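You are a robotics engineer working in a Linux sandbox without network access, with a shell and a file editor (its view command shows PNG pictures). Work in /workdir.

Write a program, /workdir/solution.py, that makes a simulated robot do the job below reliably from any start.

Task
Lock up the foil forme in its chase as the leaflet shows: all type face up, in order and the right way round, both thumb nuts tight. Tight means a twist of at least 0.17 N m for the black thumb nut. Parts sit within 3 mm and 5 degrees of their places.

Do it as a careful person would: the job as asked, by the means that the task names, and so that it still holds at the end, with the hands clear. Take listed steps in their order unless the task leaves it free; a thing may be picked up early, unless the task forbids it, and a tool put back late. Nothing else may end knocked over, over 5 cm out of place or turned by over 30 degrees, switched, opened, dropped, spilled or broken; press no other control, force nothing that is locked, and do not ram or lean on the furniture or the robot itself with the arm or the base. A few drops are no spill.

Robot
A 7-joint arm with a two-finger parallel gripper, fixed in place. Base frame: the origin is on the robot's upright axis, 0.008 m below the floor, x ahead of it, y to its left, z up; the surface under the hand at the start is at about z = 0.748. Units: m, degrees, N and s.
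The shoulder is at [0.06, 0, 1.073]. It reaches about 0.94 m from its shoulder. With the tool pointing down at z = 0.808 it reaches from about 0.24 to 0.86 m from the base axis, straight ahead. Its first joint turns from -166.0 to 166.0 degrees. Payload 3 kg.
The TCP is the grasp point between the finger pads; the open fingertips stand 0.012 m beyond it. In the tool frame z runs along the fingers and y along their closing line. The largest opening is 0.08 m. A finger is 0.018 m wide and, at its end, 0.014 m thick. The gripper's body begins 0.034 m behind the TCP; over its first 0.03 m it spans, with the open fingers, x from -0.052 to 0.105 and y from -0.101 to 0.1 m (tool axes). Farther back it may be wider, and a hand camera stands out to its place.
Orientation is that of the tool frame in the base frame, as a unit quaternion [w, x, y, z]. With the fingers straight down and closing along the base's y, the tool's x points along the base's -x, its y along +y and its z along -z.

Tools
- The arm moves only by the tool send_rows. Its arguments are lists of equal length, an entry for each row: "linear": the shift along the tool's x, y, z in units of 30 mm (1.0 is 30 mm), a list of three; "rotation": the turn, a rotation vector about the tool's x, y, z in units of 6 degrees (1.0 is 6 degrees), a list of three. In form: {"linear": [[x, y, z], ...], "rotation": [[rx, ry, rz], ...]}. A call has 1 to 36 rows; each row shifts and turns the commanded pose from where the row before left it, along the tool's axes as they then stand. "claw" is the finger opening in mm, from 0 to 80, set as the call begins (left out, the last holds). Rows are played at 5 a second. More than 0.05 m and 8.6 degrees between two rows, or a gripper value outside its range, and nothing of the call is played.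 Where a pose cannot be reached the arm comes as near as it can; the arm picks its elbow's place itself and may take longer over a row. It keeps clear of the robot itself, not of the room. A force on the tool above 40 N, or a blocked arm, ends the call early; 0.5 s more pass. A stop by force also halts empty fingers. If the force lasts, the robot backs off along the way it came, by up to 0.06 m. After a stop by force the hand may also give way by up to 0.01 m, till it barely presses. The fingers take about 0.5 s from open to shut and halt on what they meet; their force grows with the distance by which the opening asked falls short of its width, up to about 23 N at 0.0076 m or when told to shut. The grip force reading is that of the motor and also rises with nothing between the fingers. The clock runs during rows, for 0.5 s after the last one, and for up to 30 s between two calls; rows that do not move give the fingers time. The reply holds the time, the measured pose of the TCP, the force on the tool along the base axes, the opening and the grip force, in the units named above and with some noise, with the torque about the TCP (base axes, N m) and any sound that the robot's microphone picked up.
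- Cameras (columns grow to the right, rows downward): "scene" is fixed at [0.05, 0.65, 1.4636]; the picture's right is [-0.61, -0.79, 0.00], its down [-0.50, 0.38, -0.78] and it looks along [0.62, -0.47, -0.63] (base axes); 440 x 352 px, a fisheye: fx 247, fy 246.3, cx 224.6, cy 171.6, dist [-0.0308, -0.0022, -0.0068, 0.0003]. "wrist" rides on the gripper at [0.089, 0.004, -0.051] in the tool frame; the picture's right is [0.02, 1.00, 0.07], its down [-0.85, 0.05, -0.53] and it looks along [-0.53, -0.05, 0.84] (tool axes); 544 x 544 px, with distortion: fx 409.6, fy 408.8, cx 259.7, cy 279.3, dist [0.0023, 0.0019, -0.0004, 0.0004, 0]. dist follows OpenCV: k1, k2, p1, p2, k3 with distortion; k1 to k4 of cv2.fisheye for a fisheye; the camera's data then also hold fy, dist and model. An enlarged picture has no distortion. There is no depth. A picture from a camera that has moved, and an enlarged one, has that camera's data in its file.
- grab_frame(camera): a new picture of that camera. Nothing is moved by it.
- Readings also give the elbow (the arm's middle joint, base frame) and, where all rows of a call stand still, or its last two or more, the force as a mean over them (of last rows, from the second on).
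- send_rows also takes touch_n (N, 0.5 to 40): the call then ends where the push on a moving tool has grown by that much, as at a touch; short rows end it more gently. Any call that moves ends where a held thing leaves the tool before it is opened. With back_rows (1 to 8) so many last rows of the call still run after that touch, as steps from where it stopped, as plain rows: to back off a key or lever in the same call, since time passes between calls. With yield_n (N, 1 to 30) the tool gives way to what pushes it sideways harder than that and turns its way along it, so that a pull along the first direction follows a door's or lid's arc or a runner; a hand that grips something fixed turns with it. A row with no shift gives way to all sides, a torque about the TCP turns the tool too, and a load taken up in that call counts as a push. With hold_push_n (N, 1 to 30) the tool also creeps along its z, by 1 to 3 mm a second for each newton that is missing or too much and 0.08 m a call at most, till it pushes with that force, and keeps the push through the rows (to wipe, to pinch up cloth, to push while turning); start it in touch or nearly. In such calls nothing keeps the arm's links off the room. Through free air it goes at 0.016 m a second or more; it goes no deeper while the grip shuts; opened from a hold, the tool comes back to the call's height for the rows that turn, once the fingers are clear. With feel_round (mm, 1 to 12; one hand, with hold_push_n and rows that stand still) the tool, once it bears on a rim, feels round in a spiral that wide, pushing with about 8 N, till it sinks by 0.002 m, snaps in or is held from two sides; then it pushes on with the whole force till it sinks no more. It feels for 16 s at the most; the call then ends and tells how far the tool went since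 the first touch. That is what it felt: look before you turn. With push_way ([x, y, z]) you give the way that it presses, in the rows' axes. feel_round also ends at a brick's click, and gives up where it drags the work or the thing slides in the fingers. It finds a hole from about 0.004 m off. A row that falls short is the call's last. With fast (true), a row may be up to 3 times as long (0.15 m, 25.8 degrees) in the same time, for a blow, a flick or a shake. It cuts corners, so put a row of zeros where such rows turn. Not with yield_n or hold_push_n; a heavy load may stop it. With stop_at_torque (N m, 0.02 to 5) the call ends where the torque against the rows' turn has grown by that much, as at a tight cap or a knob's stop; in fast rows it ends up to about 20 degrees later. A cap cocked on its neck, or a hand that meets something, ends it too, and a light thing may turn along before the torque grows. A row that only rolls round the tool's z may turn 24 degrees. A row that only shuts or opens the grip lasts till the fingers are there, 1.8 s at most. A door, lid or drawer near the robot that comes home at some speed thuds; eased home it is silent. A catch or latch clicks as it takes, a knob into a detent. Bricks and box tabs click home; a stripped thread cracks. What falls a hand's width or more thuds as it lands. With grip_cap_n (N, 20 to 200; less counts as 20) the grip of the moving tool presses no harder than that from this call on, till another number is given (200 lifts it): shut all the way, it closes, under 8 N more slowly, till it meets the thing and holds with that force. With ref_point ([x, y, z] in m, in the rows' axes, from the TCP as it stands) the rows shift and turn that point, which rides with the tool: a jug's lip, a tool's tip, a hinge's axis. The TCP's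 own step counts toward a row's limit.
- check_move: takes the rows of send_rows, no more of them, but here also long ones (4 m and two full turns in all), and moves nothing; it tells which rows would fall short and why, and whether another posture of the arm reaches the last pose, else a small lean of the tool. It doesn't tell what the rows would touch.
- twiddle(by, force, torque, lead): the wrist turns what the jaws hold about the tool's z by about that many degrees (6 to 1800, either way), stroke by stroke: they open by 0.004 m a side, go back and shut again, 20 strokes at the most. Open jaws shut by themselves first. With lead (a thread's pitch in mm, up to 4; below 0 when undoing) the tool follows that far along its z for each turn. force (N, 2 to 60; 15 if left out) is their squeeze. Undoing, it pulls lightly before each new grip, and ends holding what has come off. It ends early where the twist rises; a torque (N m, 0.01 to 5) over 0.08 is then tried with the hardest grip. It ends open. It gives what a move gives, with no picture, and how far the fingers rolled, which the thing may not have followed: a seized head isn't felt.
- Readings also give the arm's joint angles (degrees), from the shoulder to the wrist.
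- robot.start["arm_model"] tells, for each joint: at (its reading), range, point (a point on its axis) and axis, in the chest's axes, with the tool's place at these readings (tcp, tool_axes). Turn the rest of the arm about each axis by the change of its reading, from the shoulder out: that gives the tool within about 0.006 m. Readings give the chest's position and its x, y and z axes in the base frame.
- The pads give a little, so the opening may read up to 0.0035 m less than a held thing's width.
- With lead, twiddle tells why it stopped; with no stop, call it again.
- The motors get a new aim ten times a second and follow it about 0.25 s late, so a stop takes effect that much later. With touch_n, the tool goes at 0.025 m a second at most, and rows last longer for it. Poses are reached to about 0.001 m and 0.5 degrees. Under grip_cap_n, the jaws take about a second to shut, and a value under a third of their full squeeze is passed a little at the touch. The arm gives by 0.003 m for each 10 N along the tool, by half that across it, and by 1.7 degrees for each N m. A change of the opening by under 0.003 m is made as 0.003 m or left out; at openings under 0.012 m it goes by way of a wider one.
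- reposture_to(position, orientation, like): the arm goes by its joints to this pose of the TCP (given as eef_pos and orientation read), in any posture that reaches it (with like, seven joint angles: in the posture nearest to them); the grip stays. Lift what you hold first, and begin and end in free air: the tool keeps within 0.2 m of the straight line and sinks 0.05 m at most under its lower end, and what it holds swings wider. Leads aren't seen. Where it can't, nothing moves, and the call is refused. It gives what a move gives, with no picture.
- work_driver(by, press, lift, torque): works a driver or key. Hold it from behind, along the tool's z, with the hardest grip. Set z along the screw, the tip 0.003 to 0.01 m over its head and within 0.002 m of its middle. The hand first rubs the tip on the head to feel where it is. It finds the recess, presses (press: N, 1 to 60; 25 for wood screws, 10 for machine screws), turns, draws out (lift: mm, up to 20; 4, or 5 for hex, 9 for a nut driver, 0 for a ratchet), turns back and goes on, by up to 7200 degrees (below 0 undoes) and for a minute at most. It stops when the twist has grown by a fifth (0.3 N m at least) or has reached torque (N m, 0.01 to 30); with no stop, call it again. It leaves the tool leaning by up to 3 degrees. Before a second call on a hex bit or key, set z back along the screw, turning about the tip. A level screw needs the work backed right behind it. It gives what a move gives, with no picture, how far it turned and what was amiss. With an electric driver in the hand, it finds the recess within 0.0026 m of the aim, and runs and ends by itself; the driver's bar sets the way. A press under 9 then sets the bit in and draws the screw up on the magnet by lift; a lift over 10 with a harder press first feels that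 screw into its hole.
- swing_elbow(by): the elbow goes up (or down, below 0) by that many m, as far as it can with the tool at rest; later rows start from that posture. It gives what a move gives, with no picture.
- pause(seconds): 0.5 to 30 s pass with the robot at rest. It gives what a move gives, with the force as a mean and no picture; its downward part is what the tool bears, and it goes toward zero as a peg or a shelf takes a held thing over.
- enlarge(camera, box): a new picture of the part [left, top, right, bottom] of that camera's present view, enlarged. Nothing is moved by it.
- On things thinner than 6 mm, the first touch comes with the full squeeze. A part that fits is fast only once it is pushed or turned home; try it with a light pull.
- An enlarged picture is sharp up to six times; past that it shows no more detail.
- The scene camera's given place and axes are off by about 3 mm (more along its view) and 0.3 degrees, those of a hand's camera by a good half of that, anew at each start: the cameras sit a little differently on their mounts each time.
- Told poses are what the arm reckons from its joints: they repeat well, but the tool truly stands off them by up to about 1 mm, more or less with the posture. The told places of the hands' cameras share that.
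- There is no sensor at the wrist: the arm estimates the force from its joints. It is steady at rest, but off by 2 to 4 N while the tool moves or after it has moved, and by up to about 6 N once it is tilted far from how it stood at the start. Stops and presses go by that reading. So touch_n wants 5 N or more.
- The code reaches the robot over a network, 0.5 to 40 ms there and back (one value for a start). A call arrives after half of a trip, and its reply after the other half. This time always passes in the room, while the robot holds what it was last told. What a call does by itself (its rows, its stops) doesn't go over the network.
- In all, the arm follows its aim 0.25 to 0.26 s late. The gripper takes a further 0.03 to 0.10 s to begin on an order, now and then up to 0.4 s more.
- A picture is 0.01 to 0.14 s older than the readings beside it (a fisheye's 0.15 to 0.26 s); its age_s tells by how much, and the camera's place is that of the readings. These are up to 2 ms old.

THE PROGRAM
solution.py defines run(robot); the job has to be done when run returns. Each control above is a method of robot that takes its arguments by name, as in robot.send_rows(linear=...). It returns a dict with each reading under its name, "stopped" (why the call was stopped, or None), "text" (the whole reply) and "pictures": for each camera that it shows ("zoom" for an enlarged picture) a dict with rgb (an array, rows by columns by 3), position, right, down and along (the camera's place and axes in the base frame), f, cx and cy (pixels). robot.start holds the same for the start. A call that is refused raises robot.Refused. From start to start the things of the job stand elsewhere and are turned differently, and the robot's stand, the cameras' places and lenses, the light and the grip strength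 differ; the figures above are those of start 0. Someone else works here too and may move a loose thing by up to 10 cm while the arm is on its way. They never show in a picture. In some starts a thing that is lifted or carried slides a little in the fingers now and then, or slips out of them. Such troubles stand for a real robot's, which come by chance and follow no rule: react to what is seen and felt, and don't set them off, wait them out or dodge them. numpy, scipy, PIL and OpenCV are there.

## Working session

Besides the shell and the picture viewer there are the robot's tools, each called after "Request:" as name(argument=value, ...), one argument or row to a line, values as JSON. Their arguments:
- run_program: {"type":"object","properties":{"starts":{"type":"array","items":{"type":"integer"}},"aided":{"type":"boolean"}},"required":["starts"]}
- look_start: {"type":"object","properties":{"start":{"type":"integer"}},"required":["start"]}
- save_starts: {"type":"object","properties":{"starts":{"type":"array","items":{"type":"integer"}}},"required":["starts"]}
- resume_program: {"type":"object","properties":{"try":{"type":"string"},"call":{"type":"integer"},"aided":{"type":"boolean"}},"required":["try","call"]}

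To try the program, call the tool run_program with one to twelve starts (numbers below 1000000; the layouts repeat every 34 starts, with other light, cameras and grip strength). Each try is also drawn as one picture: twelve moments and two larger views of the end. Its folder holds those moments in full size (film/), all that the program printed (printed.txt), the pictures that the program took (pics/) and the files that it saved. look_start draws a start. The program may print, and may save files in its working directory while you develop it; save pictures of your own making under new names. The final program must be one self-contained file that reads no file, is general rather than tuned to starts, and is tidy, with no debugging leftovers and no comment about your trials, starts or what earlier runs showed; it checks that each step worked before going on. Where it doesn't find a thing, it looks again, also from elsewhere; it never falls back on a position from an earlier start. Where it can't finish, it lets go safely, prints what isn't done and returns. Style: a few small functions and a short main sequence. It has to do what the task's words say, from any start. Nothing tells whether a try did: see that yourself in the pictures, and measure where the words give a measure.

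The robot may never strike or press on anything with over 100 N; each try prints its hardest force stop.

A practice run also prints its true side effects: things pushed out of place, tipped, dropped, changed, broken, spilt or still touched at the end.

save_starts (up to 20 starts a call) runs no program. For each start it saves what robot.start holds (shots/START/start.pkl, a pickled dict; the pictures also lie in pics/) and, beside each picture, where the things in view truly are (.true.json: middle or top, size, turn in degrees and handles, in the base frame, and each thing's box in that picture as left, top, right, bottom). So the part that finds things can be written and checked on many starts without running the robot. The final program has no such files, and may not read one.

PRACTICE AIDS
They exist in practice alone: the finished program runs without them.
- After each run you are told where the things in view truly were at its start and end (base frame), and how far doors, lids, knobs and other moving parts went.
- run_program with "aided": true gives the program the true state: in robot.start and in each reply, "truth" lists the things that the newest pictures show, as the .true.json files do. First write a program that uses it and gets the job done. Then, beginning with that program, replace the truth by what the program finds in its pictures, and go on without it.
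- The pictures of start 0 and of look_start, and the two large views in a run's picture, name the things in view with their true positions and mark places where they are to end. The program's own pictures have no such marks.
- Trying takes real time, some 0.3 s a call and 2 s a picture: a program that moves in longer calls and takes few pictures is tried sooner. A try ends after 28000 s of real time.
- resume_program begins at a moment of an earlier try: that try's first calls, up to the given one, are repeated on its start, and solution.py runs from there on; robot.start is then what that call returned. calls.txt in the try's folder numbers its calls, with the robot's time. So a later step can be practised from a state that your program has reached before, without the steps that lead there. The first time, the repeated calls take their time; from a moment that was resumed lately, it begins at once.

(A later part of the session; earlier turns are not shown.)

```bash
cd /workdir && cat src/g_job.py; cat dev/trace.py; cat dev/sim.py; cat dev/r.sh; cat dev/tdev.py
```

```text
# ---------------------------------------------------------------- the job

def in_chase(kind, x, y, yaw=0.0, z=0.0):
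    return Thing(np.array([x, y, z]) * MM + FLOOR * UP, turn("z", yaw), kind, score=1.0)


# The leaflet's steps 2 to 9, in the chase's frame (mm; the head of the forme lies toward +y).
PLACES = [in_chase(*place) for place in (
    ("red", -27.5, 78.8), ("rule", -27.5, 63.8),
    ("peace", -81.7, 39.6), ("level", -45.6, 39.6), ("enter", -9.4, 39.6), ("exit", 26.7, 39.6),
    ("reglet", -27.5, 15.5),
    ("flower", -85.7, -5.7), ("seven", -60.6, -5.7), ("two", -38.5, -5.7), ("nought", -16.5, -5.7),
    ("two", 5.6, -5.7), ("flower", 30.7, -5.7),
    ("rule", -27.5, -27.0), ("green", -27.5, -45.0),
    ("green", 57.0, 15.8, 90),
    ("quoin", -27.2, -72.6), ("quoin", 84.6, 15.7, 90),
    ("nut", -27.2, -72.6, 0, 12), ("nut", 84.6, 15.7, 0, 12))]
LEFT, HEAD = np.array([-1.0, 0.0, 0.0]), np.array([0.0, 1.0, 0.0])
THREAD = 6 * MM
PITCH = 1 * MM
TIGHT = 0.2
ATTEMPTS = 12


def landings(place):
    """The grips with which a part can go into the chase, each with the spot where it lands."""
    if place.kind == "nut":
        return [(grip, place) for grip in grips(place, range(0, 360, 30))]
    if place.kind == "quoin":
        return [(grip, place.slid(0, 0.3)) for grip in grips(place, (90, 270))]
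    if place.kind == "green":
        # Beside the forme there is no room for a finger, so the grip lies beyond the forme's end.
        offset, spot = (42, place.slid(44, -2)) if place.yaw == 0 else (-58, place.slid(-28, -2))
        return [(grip, spot) for grip in grips(place, (0, 180), (offset,))]
    if place.kind in TYPE:
        return [(grip, place.slid(0.7, -23)) for grip in grips(place, (0, 180))]
    spots = [place.slid(0.7, -back) for back in (23, 19, 35, 50)]
    return [(grip, spot) for spot in spots if spot.pos[1] > STUDS[0, 1] + 0.02
            for grip in grips(place, (0, 180), (0, 18, -18, 36, -36, 54, -54))]


def fetch(bench, place):
    """Brings a part for a place over its landing spot, and gives that spot in the chase's frame."""
    options = [(grip, bench.chase @ spot) for grip, spot in landings(place)]
    for _ in range(8):
        parts = [part for part in bench.loose if part.kind == place.kind]
        if not parts:
            raise Trouble(f"no {place.kind} is to be seen")
        for part in parts:
            if plan := plan_pick(bench, bench.obstacles(without=part), part, options):
                spot = bench.chase.inverse @ plan[3]
                pick(bench, *plan[:3])
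                bench.travel((plan[3] @ plan[1]).shifted(0.033 * UP))
                bench.see_chase()
                return spot
        if not any(make_room(bench, part, functools.partial(plan_pick, bench, bench.obstacles(without=part), options=options))
                   for part in parts):
            break
    raise Trouble(f"there is no room to take the {place.kind}")


def lay_in(bench, spot):
    """Lowers the held part to the floor, clear of its left neighbour, moves it up to that and lets go."""
    arm, pose = bench.arm, bench.chase @ spot @ bench.held.inverse
    left = bench.chase.rot @ LEFT * (0.0 if spot.kind in ("green", "quoin") else 0.004)
    arm.go(pose.shifted(0.03 * UP - left))
    arm.touch(pose.shifted(-left), -UP)
    for _ in range(3):
        if spot.kind == "quoin" and arm.pose.pos[2] > pose.pos[2] + 0.007:
            arm.play([arm.pose] * 3, hold_push_n=8, feel_round=3)
    slid = arm.pose.pos[2] - pose.pos[2]
    if slid > 0.007 or not holds(arm, grip_width(bench.held, bench.held.inverse)):
        raise Trouble(f"the {spot.kind} did not get down to the floor")
    if left.any():
        arm.move(pose.shifted((slid + 0.003) * UP - left), pose.shifted((slid + 0.003) * UP), step=0.005, touch_n=7)
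        arm.touch(arm.pose.shifted(-0.003 * UP), -UP, before=0.003)
    bench.set.append(spot)
    let_go(bench)


def look_at_set(bench, index):
    """Takes a close look at a part in the chase."""
    arm, part = bench.arm, bench.set[index]
    poses = [bench.chase @ arm.viewpoint(part.top, part.rot @ tool_down(angle), 0.17)
             for angle in ((60, 90, 120, 240, 270, 300) if part.size[0] > WIDEST else (0, 90, 180, 270))]
    bench.travel(min(poses, key=lambda pose: (bench.room(bench.tall, pose, WIDEST) < 0.008,
                                              abs(arm.wrist(pose)[0] - arm.wrist(arm.pose)[0]))))
    bench.see_chase()
    bench.set[index] = bench.chase.inverse @ bench.see(bench.chase @ part)
    return bench.set[index]


def push_home(bench, index, way):
    part = replace(bench.set[index], rot=PLACES[index].rot)
    gone = push(bench, bench.chase @ part, bench.chase.rot @ way, (PLACES[index].pos - part.pos) @ way)
    bench.set[index] = part.shifted(gone * way)


def slide_home(bench, index, way):
    part = bench.set[index]
    shift = way * ((PLACES[index].pos - part.pos) @ way)
    poses = presses(bench.chase @ part, (bench.chase @ part).yaw + np.array([90, 270, 0, 180]), (0,))
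    drag(bench, max(poses, key=lambda pose: min(bench.room(bench.tall, end, 0.0) for end in (
        pose, pose.shifted(bench.chase.rot @ shift)))), bench.chase.rot @ shift)
    bench.set[index] = part.shifted(shift)


def sits(part, place, within, angle=4.0):
    turned = wrap(part.yaw - place.yaw, SYMMETRY[part.kind]) * (part.kind != "nut")
    return np.linalg.norm(part.pos - place.pos) < within and abs(turned) < angle


def seat(bench, index):
    """Closes a part up to its neighbours."""
    place = PLACES[index]
    along, inward = place.rot @ LEFT, place.rot @ HEAD
    for attempt in range(6):
        part = look_at_set(bench, index)
        short, slack = place.pos - part.pos, max(attempt - 2, 0) * 0.4 * MM
        if place.kind in BORES:
            break
        if place.kind == "green" and abs(short @ along) > 1.5 * MM + slack:
            slide_home(bench, index, along)
        elif short @ inward > 0.5 * MM + slack or abs(wrap(part.yaw - place.yaw)) > 2.5:
            push_home(bench, index, inward)
        elif place.kind != "green" and short @ along > 1.1 * MM + slack:
            push_home(bench, index, along)
        else:
            break
    if not sits(part, place, 2.8 * MM):
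        raise Trouble(f"the {place.kind} does not go home")


def free_stroke(bench, place):
    """The hand's pose at a nut from which it can roll farthest, and how far."""
    poses = [bench.chase @ place @ grip for grip in grips(place, range(0, 360, 10))]
    poses.sort(key=lambda pose: bench.arm.wrist(pose)[0])
    runs = itertools.groupby(poses, lambda pose: bench.room(bench.tall, pose, WIDEST) > 3 * MM)
    free = max((list(run) for clear, run in runs if clear), key=len, default=[])
    if len(free) < 4:
        raise Trouble("there is no room to turn the nut")
    steps = min(len(free) - 1, 15)
    return free[(len(free) - 1 - steps) // 2], 10.0 * steps


def start_nut(bench, place):
    """Sets the held nut on its stud and turns it until a light pull shows that the thread has taken."""
    arm = bench.arm
    pose, arc = free_stroke(bench, place)
    pose = pose.shifted(bench.chase.world(place.pos) + THREAD * UP - pose.world(bench.held.pos))
    bench.travel(pose.shifted(0.012 * UP))
    if not arm.touch(pose, -UP):
        raise Trouble("the nut missed its stud")
    arm.go(arm.pose.slid(0, 0, 0, 1.5), arm.pose.slid(0, 0, arc, 1.5))
    if not arm.move(arm.pose.shifted(0.007 * UP), step=0.002, touch_n=7):
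        raise Trouble("the thread did not take")
    arm.claw(arm.gap + 0.01)
    bench.held = None
    bench.set.append(place)


def tighten(bench, place):
    """Runs a nut down stroke by stroke till the fingers slip on it, and feels twice that it resists enough twist."""
    arm = bench.arm
    pose, arc = free_stroke(bench, place)
    pose, wide = pose.shifted(0.002 * UP), place.size[0] + 0.01
    arm.claw(wide)
    bench.travel(pose.shifted(0.02 * UP))
    arm.go(pose, step=0.005, touch_n=9)
    seated, tight = 360.0 * THREAD / PITCH, 0
    for turned in np.arange(0.0, 2 * seated, arc):
        arm.claw(0.0)
        gripped = holds(arm, place.size[0])
        if gripped and turned > seated:
            tight += arm.play([arm.pose.slid(0, 0, angle) for angle in range(2, 26, 2)], stop_at_torque=TIGHT)
        if gripped:
            arm.roll_to(pose.slid(0, 0, arc))
        arm.claw(wide)
        if tight == 2 or not gripped:
            break
        arm.roll_to(pose)
        if np.linalg.norm(arm.pose.pos - pose.pos) > 2 * MM:
            arm.go(pose)
    if tight < 2:
        raise Trouble("the nut does not get tight")


def empty_hand(bench):
    """Sets down what the hand still holds, or notes where it was lost."""
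    if not (bench and bench.held):
        return
    arm, obstacles = bench.arm, bench.obstacles()
    part = arm.pose @ bench.held
    arm.claw(0.0)
    if arm.gap < SHUT:
        bench.held = None
        bench.loose.append(part.fallen_flat().resting_on(bench.ground(part.middle)).guessed)
        return
    for posed in (replace(part, rot=turn("z", part.yaw)), part):
        for spot in free_spots(bench, obstacles, posed):
            if bench.room(obstacles, spot @ bench.held.inverse, arm.gap + 0.004) > 0.004:
                return put_down(bench, spot)
    raise Trouble(f"there is nowhere to lay the {part.kind}")


def misplaced(bench, within):
    """The set parts, by number and last first, that a look from above doesn't show in their places.

    Low bars show too little from there: they count as in place once their neighbours hem them in.
    """
    bench.seek_chase()
    wrong = []
    for index, place in enumerate(PLACES[:len(bench.set)]):
        with contextlib.suppress(Trouble):
            if (index < len(bench.set) - 2 if place.kind in ("red", "reglet", "green")
                    else sits(bench.chase.inverse @ bench.see(bench.chase @ bench.set[index]), place, within)):
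                continue
        wrong.insert(0, index)
    return wrong


def close_up(bench):
    """Seats again whatever has shifted in the chase."""
    for index in misplaced(bench, 2 * MM):
        with contextlib.suppress(Trouble):
            seat(bench, index)


def recover(bench, index, attempt):
    """Empties the hand, looks anew at where everything is, and stands up what has fallen.

    A part that was just laid in stays in the chase if it stands well there, except at every third attempt.
    """
    empty_hand(bench)
    bench.seek_chase()
    laid = len(bench.set) > index and PLACES[index].kind != "nut"
    if laid:
        bench.loose.append((bench.chase @ bench.set.pop()).guessed)
    bench.look_again(keen=attempt > 1)
    place = bench.chase @ PLACES[index]
    standing = [twin for part in bench.loose if part.kind == place.kind and part.face_up for twin in twins(part)
                if sits(twin, place, 0.05, 10.0) and twin.lean < 1.0 and abs(twin.pos[2] - place.pos[2]) < MM]
    if laid and standing and attempt % 3:
        bench.swap(standing[0])
        bench.set.append(bench.chase.inverse @ replace(standing[0], score=1.0))
    tidy_up(bench)


def gather(bench):
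    """While there is still a bar to rake with, brings in whatever can't be lifted where it lies."""
    def liftable(part, spot):
        return possible(bench, bench.obstacles(without=part), spot, lifts)

    for _ in range(8):
        if not any(make_room(bench, part, functools.partial(liftable, part))
                   for part in bench.loose if not liftable(part, part)):
            return


def set_part(bench, index):
    """Fills one place of the leaflet; after any trouble it looks again and has another go."""
    place = PLACES[index]
    for attempt in range(ATTEMPTS):
        try:
            if attempt:
                recover(bench, index, attempt)
            if attempt or place.kind == "quoin":
                close_up(bench)
            if place.kind == "green":
                gather(bench)
            if len(bench.set) == index:
                (start_nut if place.kind == "nut" else lay_in)(bench, fetch(bench, place))
            if place.kind == "nut":
                tighten(bench, place)
            return seat(bench, index)
        except (Trouble, bench.arm.robot.Refused) as trouble:
            reason = trouble
    raise Trouble(f"{reason}; still to be set: {', '.join(place.kind for place in PLACES[index:])}")


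def check_forme(bench):
    """Looks over the finished forme, and closely at any part that seems out of its place."""
    for index in misplaced(bench, 2.5 * MM):
        if not sits(look_at_set(bench, index), PLACES[index], 3 * MM, 5.0):
            raise Trouble(f"the {PLACES[index].kind} has left its place")


def get_to_know(arm):
    """Finds the chase, the parts and what stands around them; after any trouble it begins anew."""
    for _ in range(2):
        with contextlib.suppress(Trouble):
            return Bench(arm)
        arm.stand_clear()
    return Bench(arm)


def run(robot):
    arm, bench = Arm(robot), None
    try:
        bench = get_to_know(arm)
        for index in range(len(PLACES)):
            set_part(bench, index)
        check_forme(bench)
    except (Trouble, robot.Refused) as trouble:
        print(f"The forme is not locked up: {trouble}")
        with contextlib.suppress(Trouble, robot.Refused):
            empty_hand(bench)
    arm.stand_clear()


import pickle as _pk, time as _time, traceback as _tb
np.set_printoptions(precision=2,suppress=True,linewidth=200)
_LOG=[None]
def note(*a):
    if _LOG[0] is None: _LOG[0]=open('trace.txt','w')
    print(*a,file=_LOG[0],flush=True)
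class Traced:
    def __init__(s,r): s.r=r;s.start=r.start;s.Refused=r.Refused;s.n=0;s.truth=r.start.get('truth')
    def __getattr__(s,name):
        def f(**k):
            o={a:b for a,b in k.items() if a not in('linear','rotation','like','orientation','position','camera')}
            who='/'.join(x.name for x in _tb.extract_stack()[:-1] if x.name not in('run','_run_module_as_main','_run_code','<module>','f','play','w','_run','main','<listcomp>','sp','rc','set_part','move'))[-60:]
            try: x=getattr(s.r,name)(**k)
            except s.Refused as e: note('  REFUSED',name,who,o,str(e)[:300]);raise
            s.n+=1
            for p in x.get('pictures',{}).values(): p['n']=s.n
            if x.get('truth'): s.truth=x['truth']
            if 'eef_pos' in x and name not in('grab_frame','enlarge'):
                note(' ',s.n,name[:4],who,len(k.get('linear',[])),o or '',np.array(x['eef_pos'])*1e3,'F',np.round(x['force'],1),'T %.2f w %.1f g %.0f'%(x['torque'][2],x['gripper_width']*1e3,x['grasp_force']),'q',np.round(x['joint angles']).astype(int),'STOP '+str(x['stopped'])[11:70] if x['stopped'] else '',*[f'SOUND {v}' for a,v in x.items() if 'sound' in a or 'heard' in a])
                if name=='twiddle' or 'feel_round' in k or 'hold_push_n' in k: note('   ',{a:b for a,b in x.items() if a not in('text','truth','pictures','eef_pos','orientation','force','joint angles','elbow','chest position','chest axes','gripper_width','grasp_force')})
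            else: note(' ',s.n,name,who,o or '')
            return x
        return f
def _kind(n): return [k for k in ('chase','reglet','green','red','rule','quoin','nut','peace','level','enter','exit','flower','seven','two','nought','') if k in n][0]
def _tt(t): return Thing(np.array(t['centre'][:2]+[t['foot_top_z'][0]]),turn('z',t['yaw']),_kind(t['name']),t['foot_top_z'][1]-t['foot_top_z'][0])
def true(robot,kind,near=None):
    L=[_tt(t) for t in robot.truth or [] if _kind(t['name'])==kind]
    if not L: return None
    return L[0] if near is None else min(L,key=lambda t:np.linalg.norm(t.pos-near))
def _d(a,b):
    if a is None or b is None: return 'None'
    return '%s %.1f'%(b.local(a.pos)/MM,wrap(a.yaw-b.yaw,SYMMETRY.get(getattr(b,'kind',''),360)))
def _hook(owner,name,after):
    f=owner[name] if isinstance(owner,dict) else getattr(owner,name)
    def w(*a,**k):
        r=f(*a,**k);after(r,*a);return r
    owner.__setitem__(name,w) if isinstance(owner,dict) else setattr(owner,name,w)
_F=[]
def _fit(r,views,thing,*a):
    who=_tb.extract_stack()[-3].name
    if R_[0] and who!='settle':
        if not _F: _F.append(open('fits.pkl','wb'))
        T=lambda t:(t.pos,t.rot,t.kind,t.score,t.lie);v=views[0]
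        _pk.dump(dict(who=who,pic={k:x for k,x in v.picture.items() if k!='rgb'},eye=v.eye,axes=v.axes,fingers=[T(f) for f in v.fingers],guess=T(thing),got=T(r),others=[T(o) for o in (a[1] if len(a)>1 else [])]),_F[0]);_F[0].flush()
    if R_[0] and _tb.extract_stack()[-3].name in('see','see_chase'):
        t=true(R_[0],r.kind,r.pos);note('fit',r.kind,'%.2f'%r.score,'moved',_d(r,thing),'vs true',_d(r,t))
R_=[None]
def save(bench,name):
    T=lambda t:t and (t.pos,t.rot,t.kind,t.score,t.lie)
    _pk.dump(dict(n=R_[0].n,err=bench.arm.camera_error,chase=T(bench.chase),held=T(bench.held),loose=[T(t) for t in bench.loose],set=[T(t) for t in bench.set],rest={k:v for k,v in vars(bench).items() if k in('table','white','tall','area','surveys')}),open(name,'wb'))
def restore(arm,name):
    D=_pk.load(open(name,'rb'));b=Bench.__new__(Bench);b.arm=arm;arm.camera_error=D['err'];b.surveys=1;b.blocked=[];vars(b).update(D['rest']);b.held=D.get('held') and Thing(*D['held'])
    b.chase=Thing(*D['chase']);b.loose=[Thing(*t) for t in D['loose']];b.set=[Thing(*t) for t in D['set']];return b
def traced(robot):
    R_[0]=Traced(robot);G=globals();_hook(G,'fit',_fit)
    def init(s,m): Exception.__init__(s,m);note('TROUBLE',R_[0].n,'/'.join(x.name for x in _tb.extract_stack()[-5:-1] if x.name not in('w','sp','set_part','run')),m[:170].replace('the arm was stopped on its way: stopped in ',''))
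    Trouble.__init__=init
    _hook(Bench,'survey',lambda r,b:note('SURVEY',R_[0].n,len(r)+len(b.set),[k for k in {p.kind for p in PLACES} if sum(p.kind==k for p in PLACES)!=sum(p.kind==k for p in r+b.set)],[(t.kind,b.chase.local(t.pos)/MM) for t in r if t.pos[2]>b.table+.002]))
    _hook(G,'plan_move',lambda r,b,o,p,w,g:r and note('PLAN',w.__name__,p.kind,'tilts %.0f %.0f'%tuple(np.degrees(np.arcsin((x@r[1]).rot[2,0])) for x in(r[0],r[3]))))
    _hook(Bench,'examine',lambda r,b,h,*a:note('EXAM',R_[0].n,h.kind,r and '%.2f face %s lean %.0f z %.0f moved %.0f chase %.0f'%(r.score,r.lie[:,2].astype(int),r.lean,(r.pos[2]-b.table)/MM,np.linalg.norm(r.middle-h.middle)/MM,b.chase.distance(r.pos)/MM),[(t.get('tilt'),(r.middle-t['centre'])/MM) for t in R_[0].truth or [] if r and _kind(t['name'])==r.kind and np.linalg.norm(r.middle-t['centre'])<.03]))
    _hook(G,'misplaced',lambda r,*a:r and note('MISPLACED',r))
    _hook(G,'plan_drag',lambda r,b,o,p,g:r and note('PLAN drag',p.kind))
    _hook(G,'plan_stroke',lambda r,b,o,p,bar:r and note('PLAN rake',R_[0].n,p.kind,'by',bar.kind,'lean %.0f %.0fmm %.3f>%.3f'%(r[0][0][1].lean,np.linalg.norm(r[1])/MM,b.remoteness(p),b.remoteness(r[2]))))
    _hook(Bench,'follow',lambda r,b,p:note('REP follow',R_[0].n,p.kind,_d(b.loose[-1],p),'r %.3f'%b.remoteness(b.loose[-1])))
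    f=G['set_part']
    def sp(bench,i):
        save(bench,f'b{i}.pkl');note('=====',i,PLACES[i].kind,R_[0].n,bench.arm.state['t']);f(bench,i);note('SET',i,PLACES[i].kind,_d(bench.set[i],PLACES[i]))
    G['set_part']=sp
    g=G['recover']
    def rc(bench,*a): save(bench,f'r{R_[0].n}.pkl');R_[0].r.grab_frame(camera='wrist');R_[0].n+=1;return g(bench,*a)
    G['recover']=rc
    return R_[0]
_run=run
def run(robot):
    try: _run(traced(robot));note('END')
    except Exception: note('CRASH',_tb.format_exc()[-600:])
# offline dry run of the planner on surveyed benches
import os;os.environ['OPENBLAS_NUM_THREADS']='1'
exec(open('/workdir/dev/lib.py').read())
import traceback
class R:
    class Refused(Exception): pass
class FA(Arm):
    def __init__(s):
        s.robot=R;s.shoulder=np.array([.06,0,1.073]);s.p=Pose(np.array([.48,.04,1.05]),tool_down(0));s.state=dict(gripper_width=.08,stopped=None,torque=[0,0,0]);s.t=0;s.bad=set()
        s.mount=Pose(np.array([.089,.004,-.051]),np.array([[.02,1,.07],[-.85,.05,-.53],[-.53,-.05,.84]]).T)
    pose=property(lambda s:s.p)
    def lift_elbow(s,h): pass
    def play(s,poses,**o):
        if 'claw' in o: s.state['gripper_width']=o['claw']*MM;s.state['torque']=[0,0,.3*(o['claw']==0)]
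        who=[x.name for x in traceback.extract_stack() if x.name not in('play','move','go','touch','claw','w')][-2:]
        for p in poses:
            if not s.reaches(p) and (s.wrist(p)[1]>.719 or not -205<s.wrist(p)[0]<115): s.bad.add('REACH%s%d:'%('S' if s.wrist(p)[1]>.719 else 'R',tilt(p)//20*20)+'/'.join(who))
            if (c:=hand_clearance(s.b.tall,p,s.gap))<0: s.bad.add('BOARD%d:'%(c/MM//10*10)+'/'.join(who))
            if Rotation.from_matrix(s.p.rot.T@p.rot).magnitude()>np.radians(8.5): s.bad.add('STEP')
            s.p=Pose(p.pos,p.rot)
        s.t+=.2*len(poses)+.5
        return who[-1]=='start_nut' and 'touch_n' in o or 'stop_at_torque' in o
    def touch(s,pose,way,**k): s.move(pose,step=.003);return True
holds=lambda *a:True
SHUT=-1
def follow(b,p):
    global detect
    detect=lambda *a:[replace(p,score=1.)];b.arm.look=lambda:None;Bench.follow(b,p)
def bench_of(s):
    b=Bench.__new__(Bench);b.arm=FA();b.arm.b=b;b.set=[];b.held=None;b.blocked=[]
    f=sorted(glob.glob(f'/workdir/runs/*_start{s}/b0.pkl'))
    if f:
        D=pickle.load(open(f[-1],'rb'));vars(b).update(D['rest']);b.chase=Thing(*D['chase']);b.loose=[Thing(*t) for t in D['loose']]
    else:
        b.chase=load2(s)['chase'];b.table=b.chase.pos[2];b.tall=pickle.load(open('dev/obs.pkl','rb'))[s]
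        b.loose=agreed([Thing(t[1],t[2],t[0],t[3]) for o in pickle.load(open('dev/det3.pkl','rb'))[s] for t in o],[p.kind for p in PLACES])
        b.area=Delaunay(np.vstack([t.corners()[:,:2] for t in b.loose+[b.chase]]))
    b.see=lambda p:p;b.follow=lambda p:follow(b,p);k=np.nonzero(np.abs(np.linalg.norm(np.diff(b.tall,axis=0),axis=1)-.008)<1e-6)[0].max()+2;b.tall=np.vstack([b.tall[:k],crowded(b.tall[k:],75*(b.tall[k:,2]-b.table))]);b.examine=lambda h,l=0:replace(h.fallen_flat().resting_on(b.ground(h.middle)),score=1.);b.see_chase=b.seek_chase=lambda:None;return b
EV=[]
def spy(name,f):
    g=globals()[name]
    def w(*a,**k):
        r=g(*a,**k);x=f(r,*a)
        if x: EV.append(x)
        return r
    globals()[name]=w
tilt=lambda p:np.degrees(np.arccos(min(1,-p.rot[2,2])))
spy('plan_move',lambda r,b,o,p,w,g:r and w.__name__[:4]+'(%s t%.0f>%.0f %.0fmm)'%(p.kind,tilt(r[0]@r[1]),tilt(r[3]@r[1]),np.linalg.norm(r[3].pos-p.pos)/MM))
spy('plan_drag',lambda r,b,o,p,g:r and 'drag(%s t%.0f %.0fmm)'%(p.kind,tilt(r[0]),np.linalg.norm(r[1])/MM))
STROKES=[]
spy('plan_stroke',lambda r,b,o,p,bar:r and (STROKES.append((list(b.loose),list(b.set),p,r)) or 'RAKE(%s by %s t%.0f lean%.0f %.0fmm %.3f>%.3f)'%(p.kind,bar.kind,tilt(r[0][0][0]),r[0][0][1].lean,np.linalg.norm(r[1])/MM,b.remoteness(p),b.remoteness(r[2]))))
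spy('free_stroke',lambda r,*a:r[1]<150 and 'arc%d'%r[1])
def one(s):
    b=bench_of(s);out=[];t0=time.time();n=len(b.loose)
    for i,place in enumerate(PLACES):
        EV.clear();b.arm.bad=set()
        try:
            if place.kind=='green': gather(b)
            (start_nut if place.kind=='nut' else lay_in)(b,fetch(b,place))
            if place.kind=='nut': tighten(b,place)
            seat(b,i)
            if place.kind not in('green','nut','quoin'):
                try: push_home(b,i,LEFT)
                except Trouble: EV.append('noleft')
        except Trouble as e:
            EV.append('FAIL '+str(e)[-32:]);b.held=None
        del b.set[i:];b.set.append(place)
        if EV or b.arm.bad: out.append(f'{i}:'+' '.join(EV+sorted(b.arm.bad)))
    return f's{s} n{n} t{b.arm.t:.0f} cpu{time.time()-t0:.0f} '+' | '.join(out)
if __name__=='__main__':
    import multiprocessing as mp
    with mp.Pool(2) as P:
        for x in P.imap(one,[int(a) for a in sys.argv[1:]]): print(x)
#!/bin/bash
python /workdir/dev/rep.py $1 ${2:-95} | sed 's/array//; s/the held thing left the tool.*/LOST/; s/  */ /g; s/the force on the tool changed.*/touch/' | grep -v "EXAM.*face \[0 0 1\] lean 0 z 0 moved [0-5] " | awk '/^start/{n=0} n++<'${3:-22}
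import sys,glob,re,numpy as np
np.set_printoptions(precision=1,suppress=True,linewidth=200)
for d in sorted(glob.glob(f'/workdir/runs/{sys.argv[1]}/trace.txt')):
    for part in open(d).read().split('=====')[-2:]:
        L=[re.search(r'\[([^]]*)\] F \[([^]]*)\]',l) for l in part.split('\n') if re.search(r'tighten(/go|/roll)? (1[3-9]|2\d|3\d) ',l) and 'touch' not in l]
        if not L: continue
        P=np.array([m.group(1).split() for m in L],float);F=np.array([m.group(2).split() for m in L],float)
        e=np.linalg.norm(np.diff(P[:,:2],axis=0),axis=1)
        print(d.split('/')[-2],'swing mm',e[::4],'maxF %.0f'%np.linalg.norm(F[:,:2],axis=1).max())
```

```bash
cd /workdir && cat src/b2_find.py src/b3_room.py src/b4_fallen.py
```

```text
# ---------------------------------------------------------------- finding things

def top_view(view, middle, half, grain):
    """Redraws a picture as seen from above at the height of middle: points, colours, and what was in sight."""
    steps = np.arange(-half, half, grain)
    grid = middle + np.stack(np.meshgrid(steps, steps, [0.0]), -1)[:, :, 0]
    pixels = view.project(grid).astype(np.float32)
    soft = cv2.GaussianBlur(view.rgb, (0, 0), min(0.35 * grain / abs(view.pixel_size(middle)), 8.0))
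    colours = cv2.remap(soft, pixels[..., 0], pixels[..., 1], cv2.INTER_LINEAR, borderMode=cv2.BORDER_REPLICATE)
    return grid, colours + 3.0, view.sees(grid)


def tint(colours):
    """Hue and saturation of white-balanced colours."""
    red, green, blue = np.moveaxis(colours, -1, 0)
    warm, yellow = red - (green + blue) / 2, 0.866 * (green - blue)
    return heading((warm, yellow)), np.hypot(warm, yellow) / colours.mean(-1)


def telltale(kind, colours):
    """The picture in which a kind stands out: its own colour for bars, else the lightness."""
    if kind not in HUES:
        return np.log(colours[..., :2].mean(-1) + 0.15)
    hue, saturation = tint(colours)
    own, slack, vivid = HUES[kind]
    return np.clip(2 - np.abs(wrap(hue - own)) / slack, 0, 1) * np.clip(2 * saturation / vivid - 1, 0, 1)


@functools.cache
def stamps(kind, grain):
    """The look of a kind from above at each turn: the turns, the looks, where they count, and their side."""
    half = np.array(SIZES[kind][:2]) / 2
    radius = {"quoin": 11, "nut": 19}.get(kind, np.hypot(*half) + (8 if half[0] > 50 else 0))
    side = 2 * int(radius * MM / grain) + 1
    fine = grain / MM / 3
    x, y = (np.indices((3 * side, 3 * side))[::-1] - 3 * side // 2) * fine
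    beyond = np.maximum(np.abs(x) - half[0], np.abs(y) - half[1])
    if kind == "quoin":
        look, mask = np.hypot(x, y) > 4, np.hypot(x, y) < radius
    elif kind == "nut":
        look, mask = np.hypot(x, y) > half[0] + 1, np.hypot(x, y) < radius
    elif kind == "chase":
        look, mask = beyond > 1, (beyond < 9) & (beyond > -10)
    elif kind in HUES:
        look, mask = beyond < 2, beyond < 9
    else:
        loops = [np.int32((loop / MM / fine + 3 * side // 2) * 16) for loop in FACES[kind]]
        look, mask = cv2.fillPoly(np.zeros(x.shape, np.uint8), loops, 1, shift=4), beyond < -1.8
    turns = np.arange(0.0, 1 if kind in BORES else SYMMETRY[kind], 3 if half[0] > 50 else 6)
    layers = cv2.GaussianBlur(np.float32(np.dstack([look, mask])), (0, 0), 2.0)
    turned = np.array([cv2.warpAffine(layers, cv2.getRotationMatrix2D((3 * side // 2,) * 2, -angle, 1), x.shape)
                       [1::3, 1::3].reshape(-1, 2) for angle in turns])
    looks, masks = turned[..., 0].T, np.float32(turned[..., 1].T > 0.5)
    looks = (looks - (looks * masks).sum(0) / masks.sum(0)) * masks
    return turns, looks / np.linalg.norm(looks, axis=0), masks, side


def matches(kind, grid, image, where, grain, least):
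    """The local best matches of a kind's look at the given spots, as (score, point, turn), best first."""
    turns, looks, masks, side = stamps(kind, grain)
    windows = np.lib.stride_tricks.sliding_window_view(np.pad(np.float32(image), side // 2, "edge"), (side, side))
    score, angle = np.zeros(image.shape), np.zeros(image.shape)
    for rows, columns in np.array_split(np.array(np.nonzero(where)), 1 + where.sum() // 2000, axis=1):
        patches = windows[rows, columns].reshape(len(rows), side * side)
        spread = patches ** 2 @ masks - (patches @ masks) ** 2 / masks.sum(0) + 0.05 ** 2 * masks.sum(0)
        alike = patches @ looks / np.sqrt(spread)
        score[rows, columns], angle[rows, columns] = alike.max(1), turns[alike.argmax(1)]
    peaks = (score > least) & (score == ndimage.maximum_filter(score, 13))
    return sorted(zip(score[peaks], grid[peaks], angle[peaks]), key=lambda match: -match[0])[:6]


def edge_strength(views, thing, span=1.0 * MM):
    """How clearly the plain edges of a thing show where it is thought to be."""
    merits = []
    for view in views:
        points, _, _, offsets, slope, light = edge_profiles(view, thing, span)
        nearness = np.exp(-(offsets * view.pixel_size(thing.pos) / span) ** 2)
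        merits.append(np.sqrt((slope / light * nearness).max(1))[points[:, 2] <= thing.size[2]])
    return np.concatenate(merits).mean()


def settle(views, guess, others=()):
    """Fits a rough find; flowers and quoins first get the turn that their outline shows."""
    if guess.kind == "quoin":
        guess = max((guess.slid(0, 0, angle) for angle in range(0, 180, 5)),
                    key=lambda thing: edge_strength(views, thing, 1.5 * MM))
    thing = fit(views, guess, (2, 1, 0.6) if guess.kind in TYPE else (4, 2.5, 1.2, 0.6), others)
    if thing.kind == "flower":
        thing = max((thing, thing.slid(0, 0, 90)), key=lambda thing: edge_strength(views, thing, 0.6 * MM))
        thing = fit(views, thing, (0.6,), others)
    return thing


def looks_right(view, thing, white):
    """Whether the top of a fitted thing has the colour of its kind."""
    x, y = np.meshgrid(np.linspace(-0.33, 0.33, 12), np.linspace(-0.33, 0.33, 12))
    top = view.sample(view.project(thing.world(np.dstack([x, y, np.ones_like(x)]) * thing.size))) + 3.0
    around = view.sample(view.project(thing.corners(0.012))[None]) + 3.0
    hue, saturation = tint(top.mean((0, 1)) / white)
    if thing.kind in BORES:
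        return saturation < 0.3 and (np.median(top) < 0.6 * np.median(around)) == (thing.kind == "nut")
    own, slack, _ = HUES.get(thing.kind, HUES["rule"])
    striped = top[..., 0].mean(1).std() > 0.085 * top[..., 0].mean()
    return abs(wrap(hue - own)) < 1.3 * slack and striped == {"rule": True, "reglet": False}.get(thing.kind, striped)


def same_spot(a, b):
    return any(np.all(np.abs(one.local(two.top)[:2]) < one.size[:2] / 2 + 4 * MM) for one, two in ((a, b), (b, a)))


def best_of(things):
    """Of things that claim one spot, keeps the best."""
    kept = []
    for thing in sorted(things, key=lambda thing: -thing.score):
        if not any(same_spot(thing, other) for other in kept):
            kept.append(thing)
    return kept


def detect(view, kinds, middle, half, white):
    """The things of these kinds that stand upright around middle, on a surface at its height."""
    layer = functools.cache(lambda z, grain: top_view(view, middle + z * UP, half, grain))
    rough = []
    for kind in kinds:
        height = SIZES[kind][2] * MM
        z, grain = ((height + RELIEF, 1.25 * MM) if kind in TYPE else (height, 1.25 * MM) if kind == "quoin" else
                    (height / 2, 4 * MM if kind == "chase" else 2.5 * MM))
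        grid, colours, seen = layer(z, grain)
        image = telltale(kind, colours / white)
        if kind in HUES:
            where = cv2.blur(image, (3, 3)) > 0.4
        elif kind in TYPE:
            busy = cv2.blur(np.abs(image - cv2.blur(image, (5, 5))), (11, 11)) > 0.045
            where = busy & (cv2.blur(telltale("rule", colours / white), (15, 15)) > 0.3)
        elif kind == "chase":
            where = seen
        else:
            where = cv2.blur(image, (3, 3)) < cv2.blur(image, (17, 17)) - 0.15
        for score, point, angle in matches(kind, grid, image, where & seen, grain, 0.55):
            rough.append(Thing(point - z * UP, turn("z", angle), kind, score))
    found = []
    for guess in best_of([t for t in rough if t.kind in TYPE]) + [t for t in rough if t.kind not in TYPE]:
        if view.sees(guess.corners()).mean() > 0.7:
            thing = settle([view], guess)
            if thing.score > 0.4 and (thing.kind == "chase" or looks_right(view, thing, white)):
                found.append(replace(thing, score=(thing.score + 2 * guess.score) / 3))
    return best_of(found)


def crowded(points, least):
    """The points that have at least so many others close by; the rest are chance matches."""
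    return points[KDTree(points).query_ball_point(points, 0.025, return_length=True) > least]


def raised_points(views, table):
    """Triangulates the spots that several pictures share and keeps those that stand above the parts."""
    sift, matcher = cv2.SIFT_create(contrastThreshold=0.025), cv2.BFMatcher()
    marks = []
    for view in views:
        keys, looks = sift.detectAndCompute(cv2.cvtColor(view.picture["rgb"], cv2.COLOR_RGB2GRAY), None)
        if len(keys) > 2:
            marks.append((view.eye, view.rays(np.array([key.pt for key in keys])), looks))
    points = [np.empty((0, 3))]
    for (eye_a, rays_a, looks_a), (eye_b, rays_b, looks_b) in itertools.combinations(marks, 2):
        base = eye_b - eye_a
        if not 0.08 < np.linalg.norm(base) < 0.33:
            continue
        pairs = [(best.queryIdx, best.trainIdx) for best, second in matcher.knnMatch(looks_a, looks_b, k=2)
                 if best.distance < 0.7 * second.distance]
        first, second = np.array(pairs, int).reshape(-1, 2).T
        a, b = rays_a[first], rays_b[second]
        across = np.cross(a, b)
        sine = np.linalg.norm(across, axis=1) + 1e-9
        depth = (np.cross(base, b) * across).sum(1) / sine ** 2
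        met = (np.abs(across @ base) < 1.5 * MM * sine) & (sine > 0.12) & (depth > 0.15)
        points.append((eye_a + depth[:, None] * a)[met])
    points = np.vstack(points)
    return crowded(points[(points[:, 2] > table + 0.03) & (points[:, 2] < table + 0.35)], 4)


def leaning_board(points, table):
    """The largest leaning plane among the points: a grid over it, down to the table, and the points on it."""
    picks = points[np.random.default_rng(0).integers(len(points), size=(3, 1500))]
    normals = unit(np.cross(picks[1] - picks[0], picks[2] - picks[0]) + 1e-12)
    near = np.abs(points @ normals.T - (picks[0] * normals).sum(1)) < 3 * MM
    on = near[:, (near.sum(0) * (np.abs(normals[:, 2]) < 0.7)).argmax()]
    patch = csgraph.connected_components(distance.cdist(points[on], points[on]) < 0.06)[1]
    on[on] = patch == np.bincount(patch).argmax()
    middle = points[on].mean(0)
    normal = np.linalg.eigh(np.cov(points[on].T))[1][:, 0]
    across = unit(np.cross(UP, normal))
    upward = np.cross(normal, across)
    u, v = (points[on] - middle) @ across, (points[on] - middle) @ upward
    u, v = np.meshgrid(np.arange(u.min() - 0.03, u.max() + 0.035, 0.008),
                       np.arange((table - middle[2]) / upward[2], v.max() + 0.035, 0.008))
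    return middle + u.reshape(-1, 1) * across + v.reshape(-1, 1) * upward, on


def tall_things(views, table):
    """Points that cover the boards and whatever else stands tall on the bench."""
    points, boards = raised_points(views, table), []
    while len(points) > 40:
        grid, on = leaning_board(points, table)
        if on.sum() < 40:
            break
        boards.append(grid)
        points = points[KDTree(grid).query(points)[0] > 0.015]
    return np.vstack(boards + [crowded(points, 75 * (points[:, 2] - table))])




# ---------------------------------------------------------------- finding a part that has fallen

PLAIN = 0.055


def edge_distances(view):
    """For edges running in each of twelve directions, how far every pixel is from the nearest one."""
    image = np.log(cv2.GaussianBlur(view.rgb, (0, 0), 1.1) + 40.0)
    slopes = np.array([cv2.Sobel(image, cv2.CV_32F, *order) for order in ((1, 0), (0, 1))])
    right, down = 1000 * np.take_along_axis(slopes, np.hypot(*slopes).argmax(-1)[None, ..., None], -1)[..., 0]
    grain = 30 + 1.5 * np.median(np.hypot(right, down))
    edges = cv2.Canny(np.int16(right), np.int16(down), 1.2 * grain, 2 * grain, L2gradient=True) > 0
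    runs = heading((down, -right))
    return np.array([cv2.distanceTransform(np.uint8(~edges | (np.abs(wrap(runs - angle, 180)) > 17)), cv2.DIST_L2, 3)
                     for angle in range(0, 180, 15)])


def hallmark(kind, colours):
    """How much each pixel looks like the middle of a kind's face: by its colour, or as a dark bore."""
    if kind not in BORES:
        own = telltale(kind if kind in HUES else "rule", cv2.blur(colours, (3, 3)))
        return cv2.blur(cv2.morphologyEx(own, cv2.MORPH_CLOSE, np.ones((11, 11))), (7, 7))
    light = np.log(cv2.blur(colours.mean(-1), (3, 3)) + 0.05)
    dips = [cv2.morphologyEx(light, cv2.MORPH_BLACKHAT, np.uint8(line))
            for line in (np.ones((1, 21)), np.ones((21, 1)), np.eye(15), np.eye(15)[::-1])]
    return np.clip(np.min(dips, 0) / 0.3, 0, 1) * (tint(cv2.blur(colours, (15, 15)))[1] < 0.3)


@functools.cache
def wire_frame(kind):
    """Points on a kind's edges, counted from its middle, their directions and the normals of the sides there."""
    half, axes, wires = np.array(SIZES[kind]) * MM / 2, np.eye(3), []
    for face, angle in itertools.product((UP, -UP), range(0, 360, 20)):
        if kind in BORES and angle % 40:
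            wires.append((face * half + BORES[kind] / 2 * level(angle), level(angle + 90), face, face))
        if kind == "nut":
            wires.append(((face + level(angle)) * half, level(angle + 90), face, level(angle)))
    for axis, a, b in itertools.product(range(3), (-1, 1), (-1, 1)) if kind != "nut" else []:
        first, second, count = a * axes[axis - 1], b * axes[axis - 2], min(int(half[axis] / 0.005) + 1, 6)
        wires += [((first + second + share * axes[axis]) * half, axes[axis], first, second)
                  for share in (2 * np.arange(count) + 1) / count - 1]
    return np.array(wires).swapaxes(0, 1)


class Hunt:
    """A search in several pictures for a part that may lie any way up, also on top of the known things."""

    random = np.random.default_rng(0)

    def __init__(self, views, hint, table, known, white):
        kind, middle = hint.kind, np.r_[hint.middle[:2], table]
        self.hint, self.kind, self.middle, self.half = hint, kind, middle, np.array(SIZES[kind]) * MM / 2
        self.clues = [(view, edge_distances(view), hallmark(kind, (view.rgb + 3.0) / white)) for view in views]
        grid = middle + (np.indices((501, 501, 1))[..., 0].transpose(1, 2, 0) - [250, 250, 0]) * MM
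        self.heights = np.max([thing.top_at(grid) for thing in known] + [grid[..., 2]], 0)
        self.body = np.array(list(itertools.product(*(np.linspace(-side, side, int(side / 0.005) + 2)
                                                      for side in self.half * (0.8 if kind == "nut" else 1.0)))))

    def over_ground(self, points):
        cells = np.clip((points - self.middle) / MM + 250.5, 0, 500).astype(int)
        return points[..., 2] - self.heights[cells[..., 0], cells[..., 1]]

    def marked(self, points):
        return np.mean([marks[view.cells(points)] for view, _, marks in self.clues], 0)

    def merit(self, middles, rots, span):
        """For many poses at once, how well the edges fit to within span, and whether the part would rest there."""
        points, along, first, second = (np.tensordot(wires, rots, (1, 2)) for wires in wire_frame(self.kind))
        points, met, seen = points + middles, 0.0, 1.0
        for view, distances, _ in self.clues:
            rays = points - view.eye
            shown = np.minimum(*(np.einsum("ijk,ijk->ij", rays, side) for side in (first, second))) < 0
            across = np.cross(rays, along) @ view.axes
            way = np.rint(heading((across[..., 1], -across[..., 0])) / 15).astype(int) % 12
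            miss = distances[way, *view.cells(points)] * view.pixel_size(self.middle)
            met, seen = met + (shown / (1 + (miss / span) ** 2)).sum(0), seen + shown.sum(0)
        gap = self.over_ground(middles + np.tensordot(self.body, rots, (1, 2))).min(0)
        faces = middles + rots[:, :, 2] * np.sign(rots[:, 2:, 2]) * self.half[2]
        inside = faces[None] if self.kind in BORES else middles + 0.7 * (points[::3] - middles)
        adrift = np.maximum(np.abs(gap) - 0.002 - span, 0) / 0.05 + 0.5 * (self.over_ground(middles) < -0.002)
        return met / seen + 0.3 * self.marked(inside).mean(0) - adrift

    def seeds(self, count):
        """Poses at the spots that bear the part's hallmark, half of them lying flat."""
        spots = self.middle + self.random.uniform((-0.13, -0.13, 0.0), (0.13, 0.13, 0.06), (400000, 3))
        spots = spots[np.abs(self.over_ground(spots) - 0.019) < 0.015]
        odds = (self.marked(spots) + 0.02) ** 5
        spots = self.random.choice(spots, count, p=odds / odds.sum())
        leans = self.random.normal(0.0, 0.35, (count, 3)) * self.random.integers(2, size=(count, 1))
        lies = LIES[np.abs(LIES[:, 2, 0]) * self.half[0] < 0.05]
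        rots = (Rotation.from_rotvec(leans).as_matrix() @ turn("z", self.random.uniform(0, 360, (count, 1)))
                @ self.random.choice(lies, count))
        return spots - (self.kind in BORES) * rots[:, :, 2] * np.sign(rots[:, 2:, 2] + 1e-6) * self.half[2], rots

    def best(self):
        """Shakes many poses toward a better fit, ever fewer and ever more finely, and gives the winner."""
        middles, rots = self.seeds(12000)
        middles[:20], rots[:20] = self.hint.middle, self.hint.rot @ self.hint.lie
        levers = np.sqrt(self.half @ self.half - self.half ** 2)
        for span, kept in ((4 * MM, 500), (2.5 * MM, 200), (1.5 * MM, 60), (0.8 * MM, 20)):
            merits = self.merit(middles, rots, span)
            top = np.argsort(-merits)[:kept]
            middles, rots, merits = middles[top], rots[top], merits[top]
            for _ in range(60):
                shift, twist = self.random.normal(size=(2, kept, 3)) * self.random.random((2, kept, 3)) ** 2 * 1.5 * span
                tried = middles + shift, rots @ Rotation.from_rotvec(twist / levers).as_matrix()
                new = self.merit(*tried, span)
                better = new > merits
                middles[better], rots[better], merits[better] = tried[0][better], tried[1][better], new[better]
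        top = merits.argmax()
        return Thing(middles[top] - rots[top, :, 2] * self.half[2], rots[top], self.kind, merits[top]).on_lowest_side()


def pattern(views, thing, others):
    """How much pattern shows on the side that a thing has as its face; PLAIN if no picture shows that side."""
    own = thing.lying(np.eye(3))
    reach = np.minimum(own.size[:2] * 0.38, (0.018, 0.008 if own.kind == "quoin" else 0.018))
    points = own.world(np.dstack(np.meshgrid(*(np.arange(-side, side, 0.2 * MM) for side in reach), own.size[2])))
    strengths = []
    for view in views:
        seen = ndimage.minimum_filter(view.sees(points, others), 25)
        if unit(view.eye - own.top) @ own.rot[:, 2] > 0.3 and seen.mean() > 0.3:
            light = np.log(view.sample(view.project(points)).mean(-1) + 15.0)
            fine = ndimage.gaussian_filter(light, (1, 8)) - ndimage.gaussian_filter(light, (4, 8))
            strengths.append(np.median(np.abs(fine * seen).max(0)[seen.any(0)]))
    return np.mean(strengths) if strengths else PLAIN


def with_face(views, block, others):
    """The block with its face on the side that shows most pattern; a quoin has its pattern underneath."""
    like = [other for other in (replace(block, lie=lie) for lie in LIES) if np.abs(other.size - block.size).max() < 0.0025]
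    best = max(like, key=lambda other: pattern(views, other, others) - 1e-4 * other.lie[2, 2])
    return replace(best, lie=best.lie * [1, -1, -1]) if block.kind == "quoin" else best
```

```bash
cd /workdir && time python dev/sim.py $(seq 0 30) 2>&1 | cut -c1-420
```

```text
s0 n20 t1507 cpu4 8:lift(seven t30>30 89mm) | 11:lift(two t0>0 122mm)
s1 n20 t1436 cpu4 14:drag(green t0 10mm)
s2 n20 t1513 cpu6 12:lift(flower t0>0 88mm) | 14:drag(green t42 140mm)
s3 n20 t1461 cpu3 
s4 n20 t1841 cpu29 1:lift(rule t10>0 202mm) | 2:lift(peace t30>30 116mm) | 3:lift(level t30>30 167mm) | 4:lift(rule t18>15 96mm) RAKE(enter by green t42 lean44 60mm 0.945>0.906) lift(green t0>0 68mm) RAKE(enter by green t42 lean44 60mm 0.945>0.906) lift(flower t0>0 113mm) RAKE(enter by green t30 lean24 138mm 0.906>0.827) lift(enter t15>15 73mm) | 6:RAKE(reglet by green t15 lean44 144mm 0.919>0.829) lift(reglet t15>15
s5 n20 t1486 cpu4 6:lift(reglet t15>15 18mm)
s6 n20 t1469 cpu3 
s7 n20 t1473 cpu3 11:lift(two t0>0 22mm) | 15:lift(green t15>15 31mm)
s8 n20 t1455 cpu5 0:drag(red t15 30mm)
s9 n20 t1459 cpu3 13:lift(rule t30>30 13mm)
s10 n20 t1433 cpu3 
s11 n20 t1541 cpu6 0:lift(red t15>15 77mm) | 13:lift(rule t10>0 75mm) | 14:drag(green t15 30mm) | 17:lift(quoin t30>30 99mm)
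s12 n20 t1475 cpu6 6:drag(reglet t30 140mm) | 13:lift(rule t17>0 127mm)
s13 n20 t1478 cpu5 6:drag(reglet t30 60mm) | 13:lift(rule t15>15 102mm)
s14 n20 t1469 cpu3 13:lift(rule t15>15 78mm)
s15 n20 t1477 cpu7 14:drag(green t0 20mm)
s16 n20 t1500 cpu4 6:lift(reglet t0>0 109mm) | 13:lift(rule t18>15 110mm)
s17 n20 t1478 cpu3 11:lift(two t30>30 8mm) | 13:lift(rule t15>15 42mm)
s18 n20 t1450 cpu3 
s19 n20 t1463 cpu3 13:lift(rule t30>30 76mm) | 15:lift(green t15>15 97mm)
s20 n20 t1476 cpu3 
s21 n20 t1414 cpu3 
s22 n20 t1449 cpu3 
s23 n20 t1449 cpu7 0:drag(red t30 60mm)
s24 n20 t1491 cpu5 0:drag(red t0 20mm) | 11:lift(two t15>15 44mm)
s25 n20 t1464 cpu5 14:drag(green t15 30mm)
s26 n20 t1483 cpu5 6:drag(reglet t30 60mm)
s27 n20 t1467 cpu4 13:lift(rule t18>15 30mm)
s28 n20 t1424 cpu3 
multiprocessing.pool.RemoteTraceback: 
"""
Traceback (most recent call last):
  File "/workdir/dev/sim.py", line 54, in one
    b=bench_of(s);out=[];t0=time.time();n=len(b.loose)
  File "/workdir/dev/sim.py", line 35, in bench_of
    b.chase=load2(s)['chase'];b.table=b.chase.pos[2];b.tall=pickle.load(open('dev/obs.pkl','rb'))[s]
            ~~~~~^^^
  File "<string>", line 19, in load2
FileNotFoundError: [Errno 2] No such file or directory: '/workdir/runs/009_start29/log.pkl'
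"""

The above exception was the direct cause of the following exception:

Traceback (most recent call last):
  File "/workdir/dev/sim.py", line 73, in <module>
    for x in P.imap(one,[int(a) for a in sys.argv[1:]]): print(x)
             ~~~~~~^^^^^^^^^^^^^^^^^^^^^^^^^^^^^^^^^^^^
FileNotFoundError: [Errno 2] No such file or directory: '/workdir/runs/009_start29/log.pkl'
real	1m14.198s
user	2m22.456s
sys	0m4.252s
```

```bash
cd /workdir && cat > dev/build.py <<'E'
import sys,glob,re
text='\n\n\n'.join(open(f).read().strip('\n') for f in sorted(glob.glob('/workdir/src/*.py')))+'\n'
for extra in sys.argv[1:]: text+=open(f'/workdir/dev/{extra}.py').read()
open('/workdir/solution.py','w').write(text)
compile(text,'solution.py','exec')
E
python dev/build.py && awk 'length>120{print FILENAME":"FNR": "length": "$0}' src/*.py; grep -n "^# ---" solution.py; cat dev/ed.py
```

```text
src/a2_things.py:122: 134:         points = np.stack(np.meshgrid(x, y, np.arange(self.height, 0.0, -0.025 if self.height < 0.05 else -0.006)), -1).reshape(-1, 3)
src/b4_fallen.py:107: 121:                 shift, twist = self.random.normal(size=(2, kept, 3)) * self.random.random((2, kept, 3)) ** 2 * 1.5 * span
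src/b4_fallen.py:133: 123:     like = [other for other in (replace(block, lie=lie) for lie in LIES) if np.abs(other.size - block.size).max() < 0.0025]
src/c_arm.py:67: 121:         bend = np.arctan2(-pose.rot[2, 2], pose.rot[:, 2] @ level(heading(joint))) + np.arcsin(joint[2] / stretch) - fold
src/d_survey.py:58: 121:         spots = guess.world(STUDS - 5 * MM * UP)[:, None] + (np.indices((9, 9, 1)).reshape(3, -1).T - [4, 4, 0]) * 0.0015
src/e_bench.py:62: 121:         self.loose.remove(min(self.loose, key=lambda part: np.linalg.norm(part.pos - old.pos) + (part.kind != old.kind)))
src/e_bench.py:125: 124:         if any(np.abs(pose.pos - old.pos).max() < 0.004 and np.abs(pose.rot - old.rot).max() < 0.1 for old in self.blocked):
src/e_bench.py:139: 121:             if lowest < self.table + CARRY or np.any(load.distance(obstacles[obstacles[:, 2] > lowest - 0.008]) < 0.008):
src/e_bench.py:215: 122:             poses = [arm.viewpoint(target, tool_down(yaw, tilt + more), distance) for more in (0, -10, 10, -20, -30, -45)]
src/g_job.py:58: 126:         if not any(make_room(bench, part, functools.partial(plan_pick, bench, bench.obstacles(without=part), options=options))
30:# ---------------------------------------------------------------- geometry
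89:# ---------------------------------------------------------------- the things
237:# ---------------------------------------------------------------- pictures
387:# ---------------------------------------------------------------- finding things
597:# ---------------------------------------------------------------- finding a part that has fallen
732:# ---------------------------------------------------------------- the arm
918:# ---------------------------------------------------------------- getting to know the bench
1256:# ---------------------------------------------------------------- planning grips
1497:# ---------------------------------------------------------------- handling parts
1663:# ---------------------------------------------------------------- the job
import re,glob
def _f(p): return glob.glob(f'/workdir/src/{p}*.py')[0] if '/' not in p else p
def sub(p,a,b,n=1):
    p=_f(p);s=open(p).read();assert a in s,(p,a);t=s.replace(a,b) if n==0 else s.replace(a,b,n);open(p,'w').write(t)
def redef(p,text,name=None):
    """replace a def (top level or method) by text"""
    p=_f(p);s=open(p).read();text=text.strip('\n')
    name=name or re.search(r'def (\w+)',text).group(1)
    m=re.search(r'^( *)def %s\('%name,s,re.M);assert m,name;ind=m.group(1)
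    e=re.compile(r'\n\n+(?= {0,%d}\S)|\n*\Z'%len(ind)).search(s,m.end())
    t=s[:m.start()]+text+s[e.start():] if text else s[:m.start()]+s[e.end():]
    t=t.rstrip('\n')+'\n'
    open(p,'w').write(t)
```

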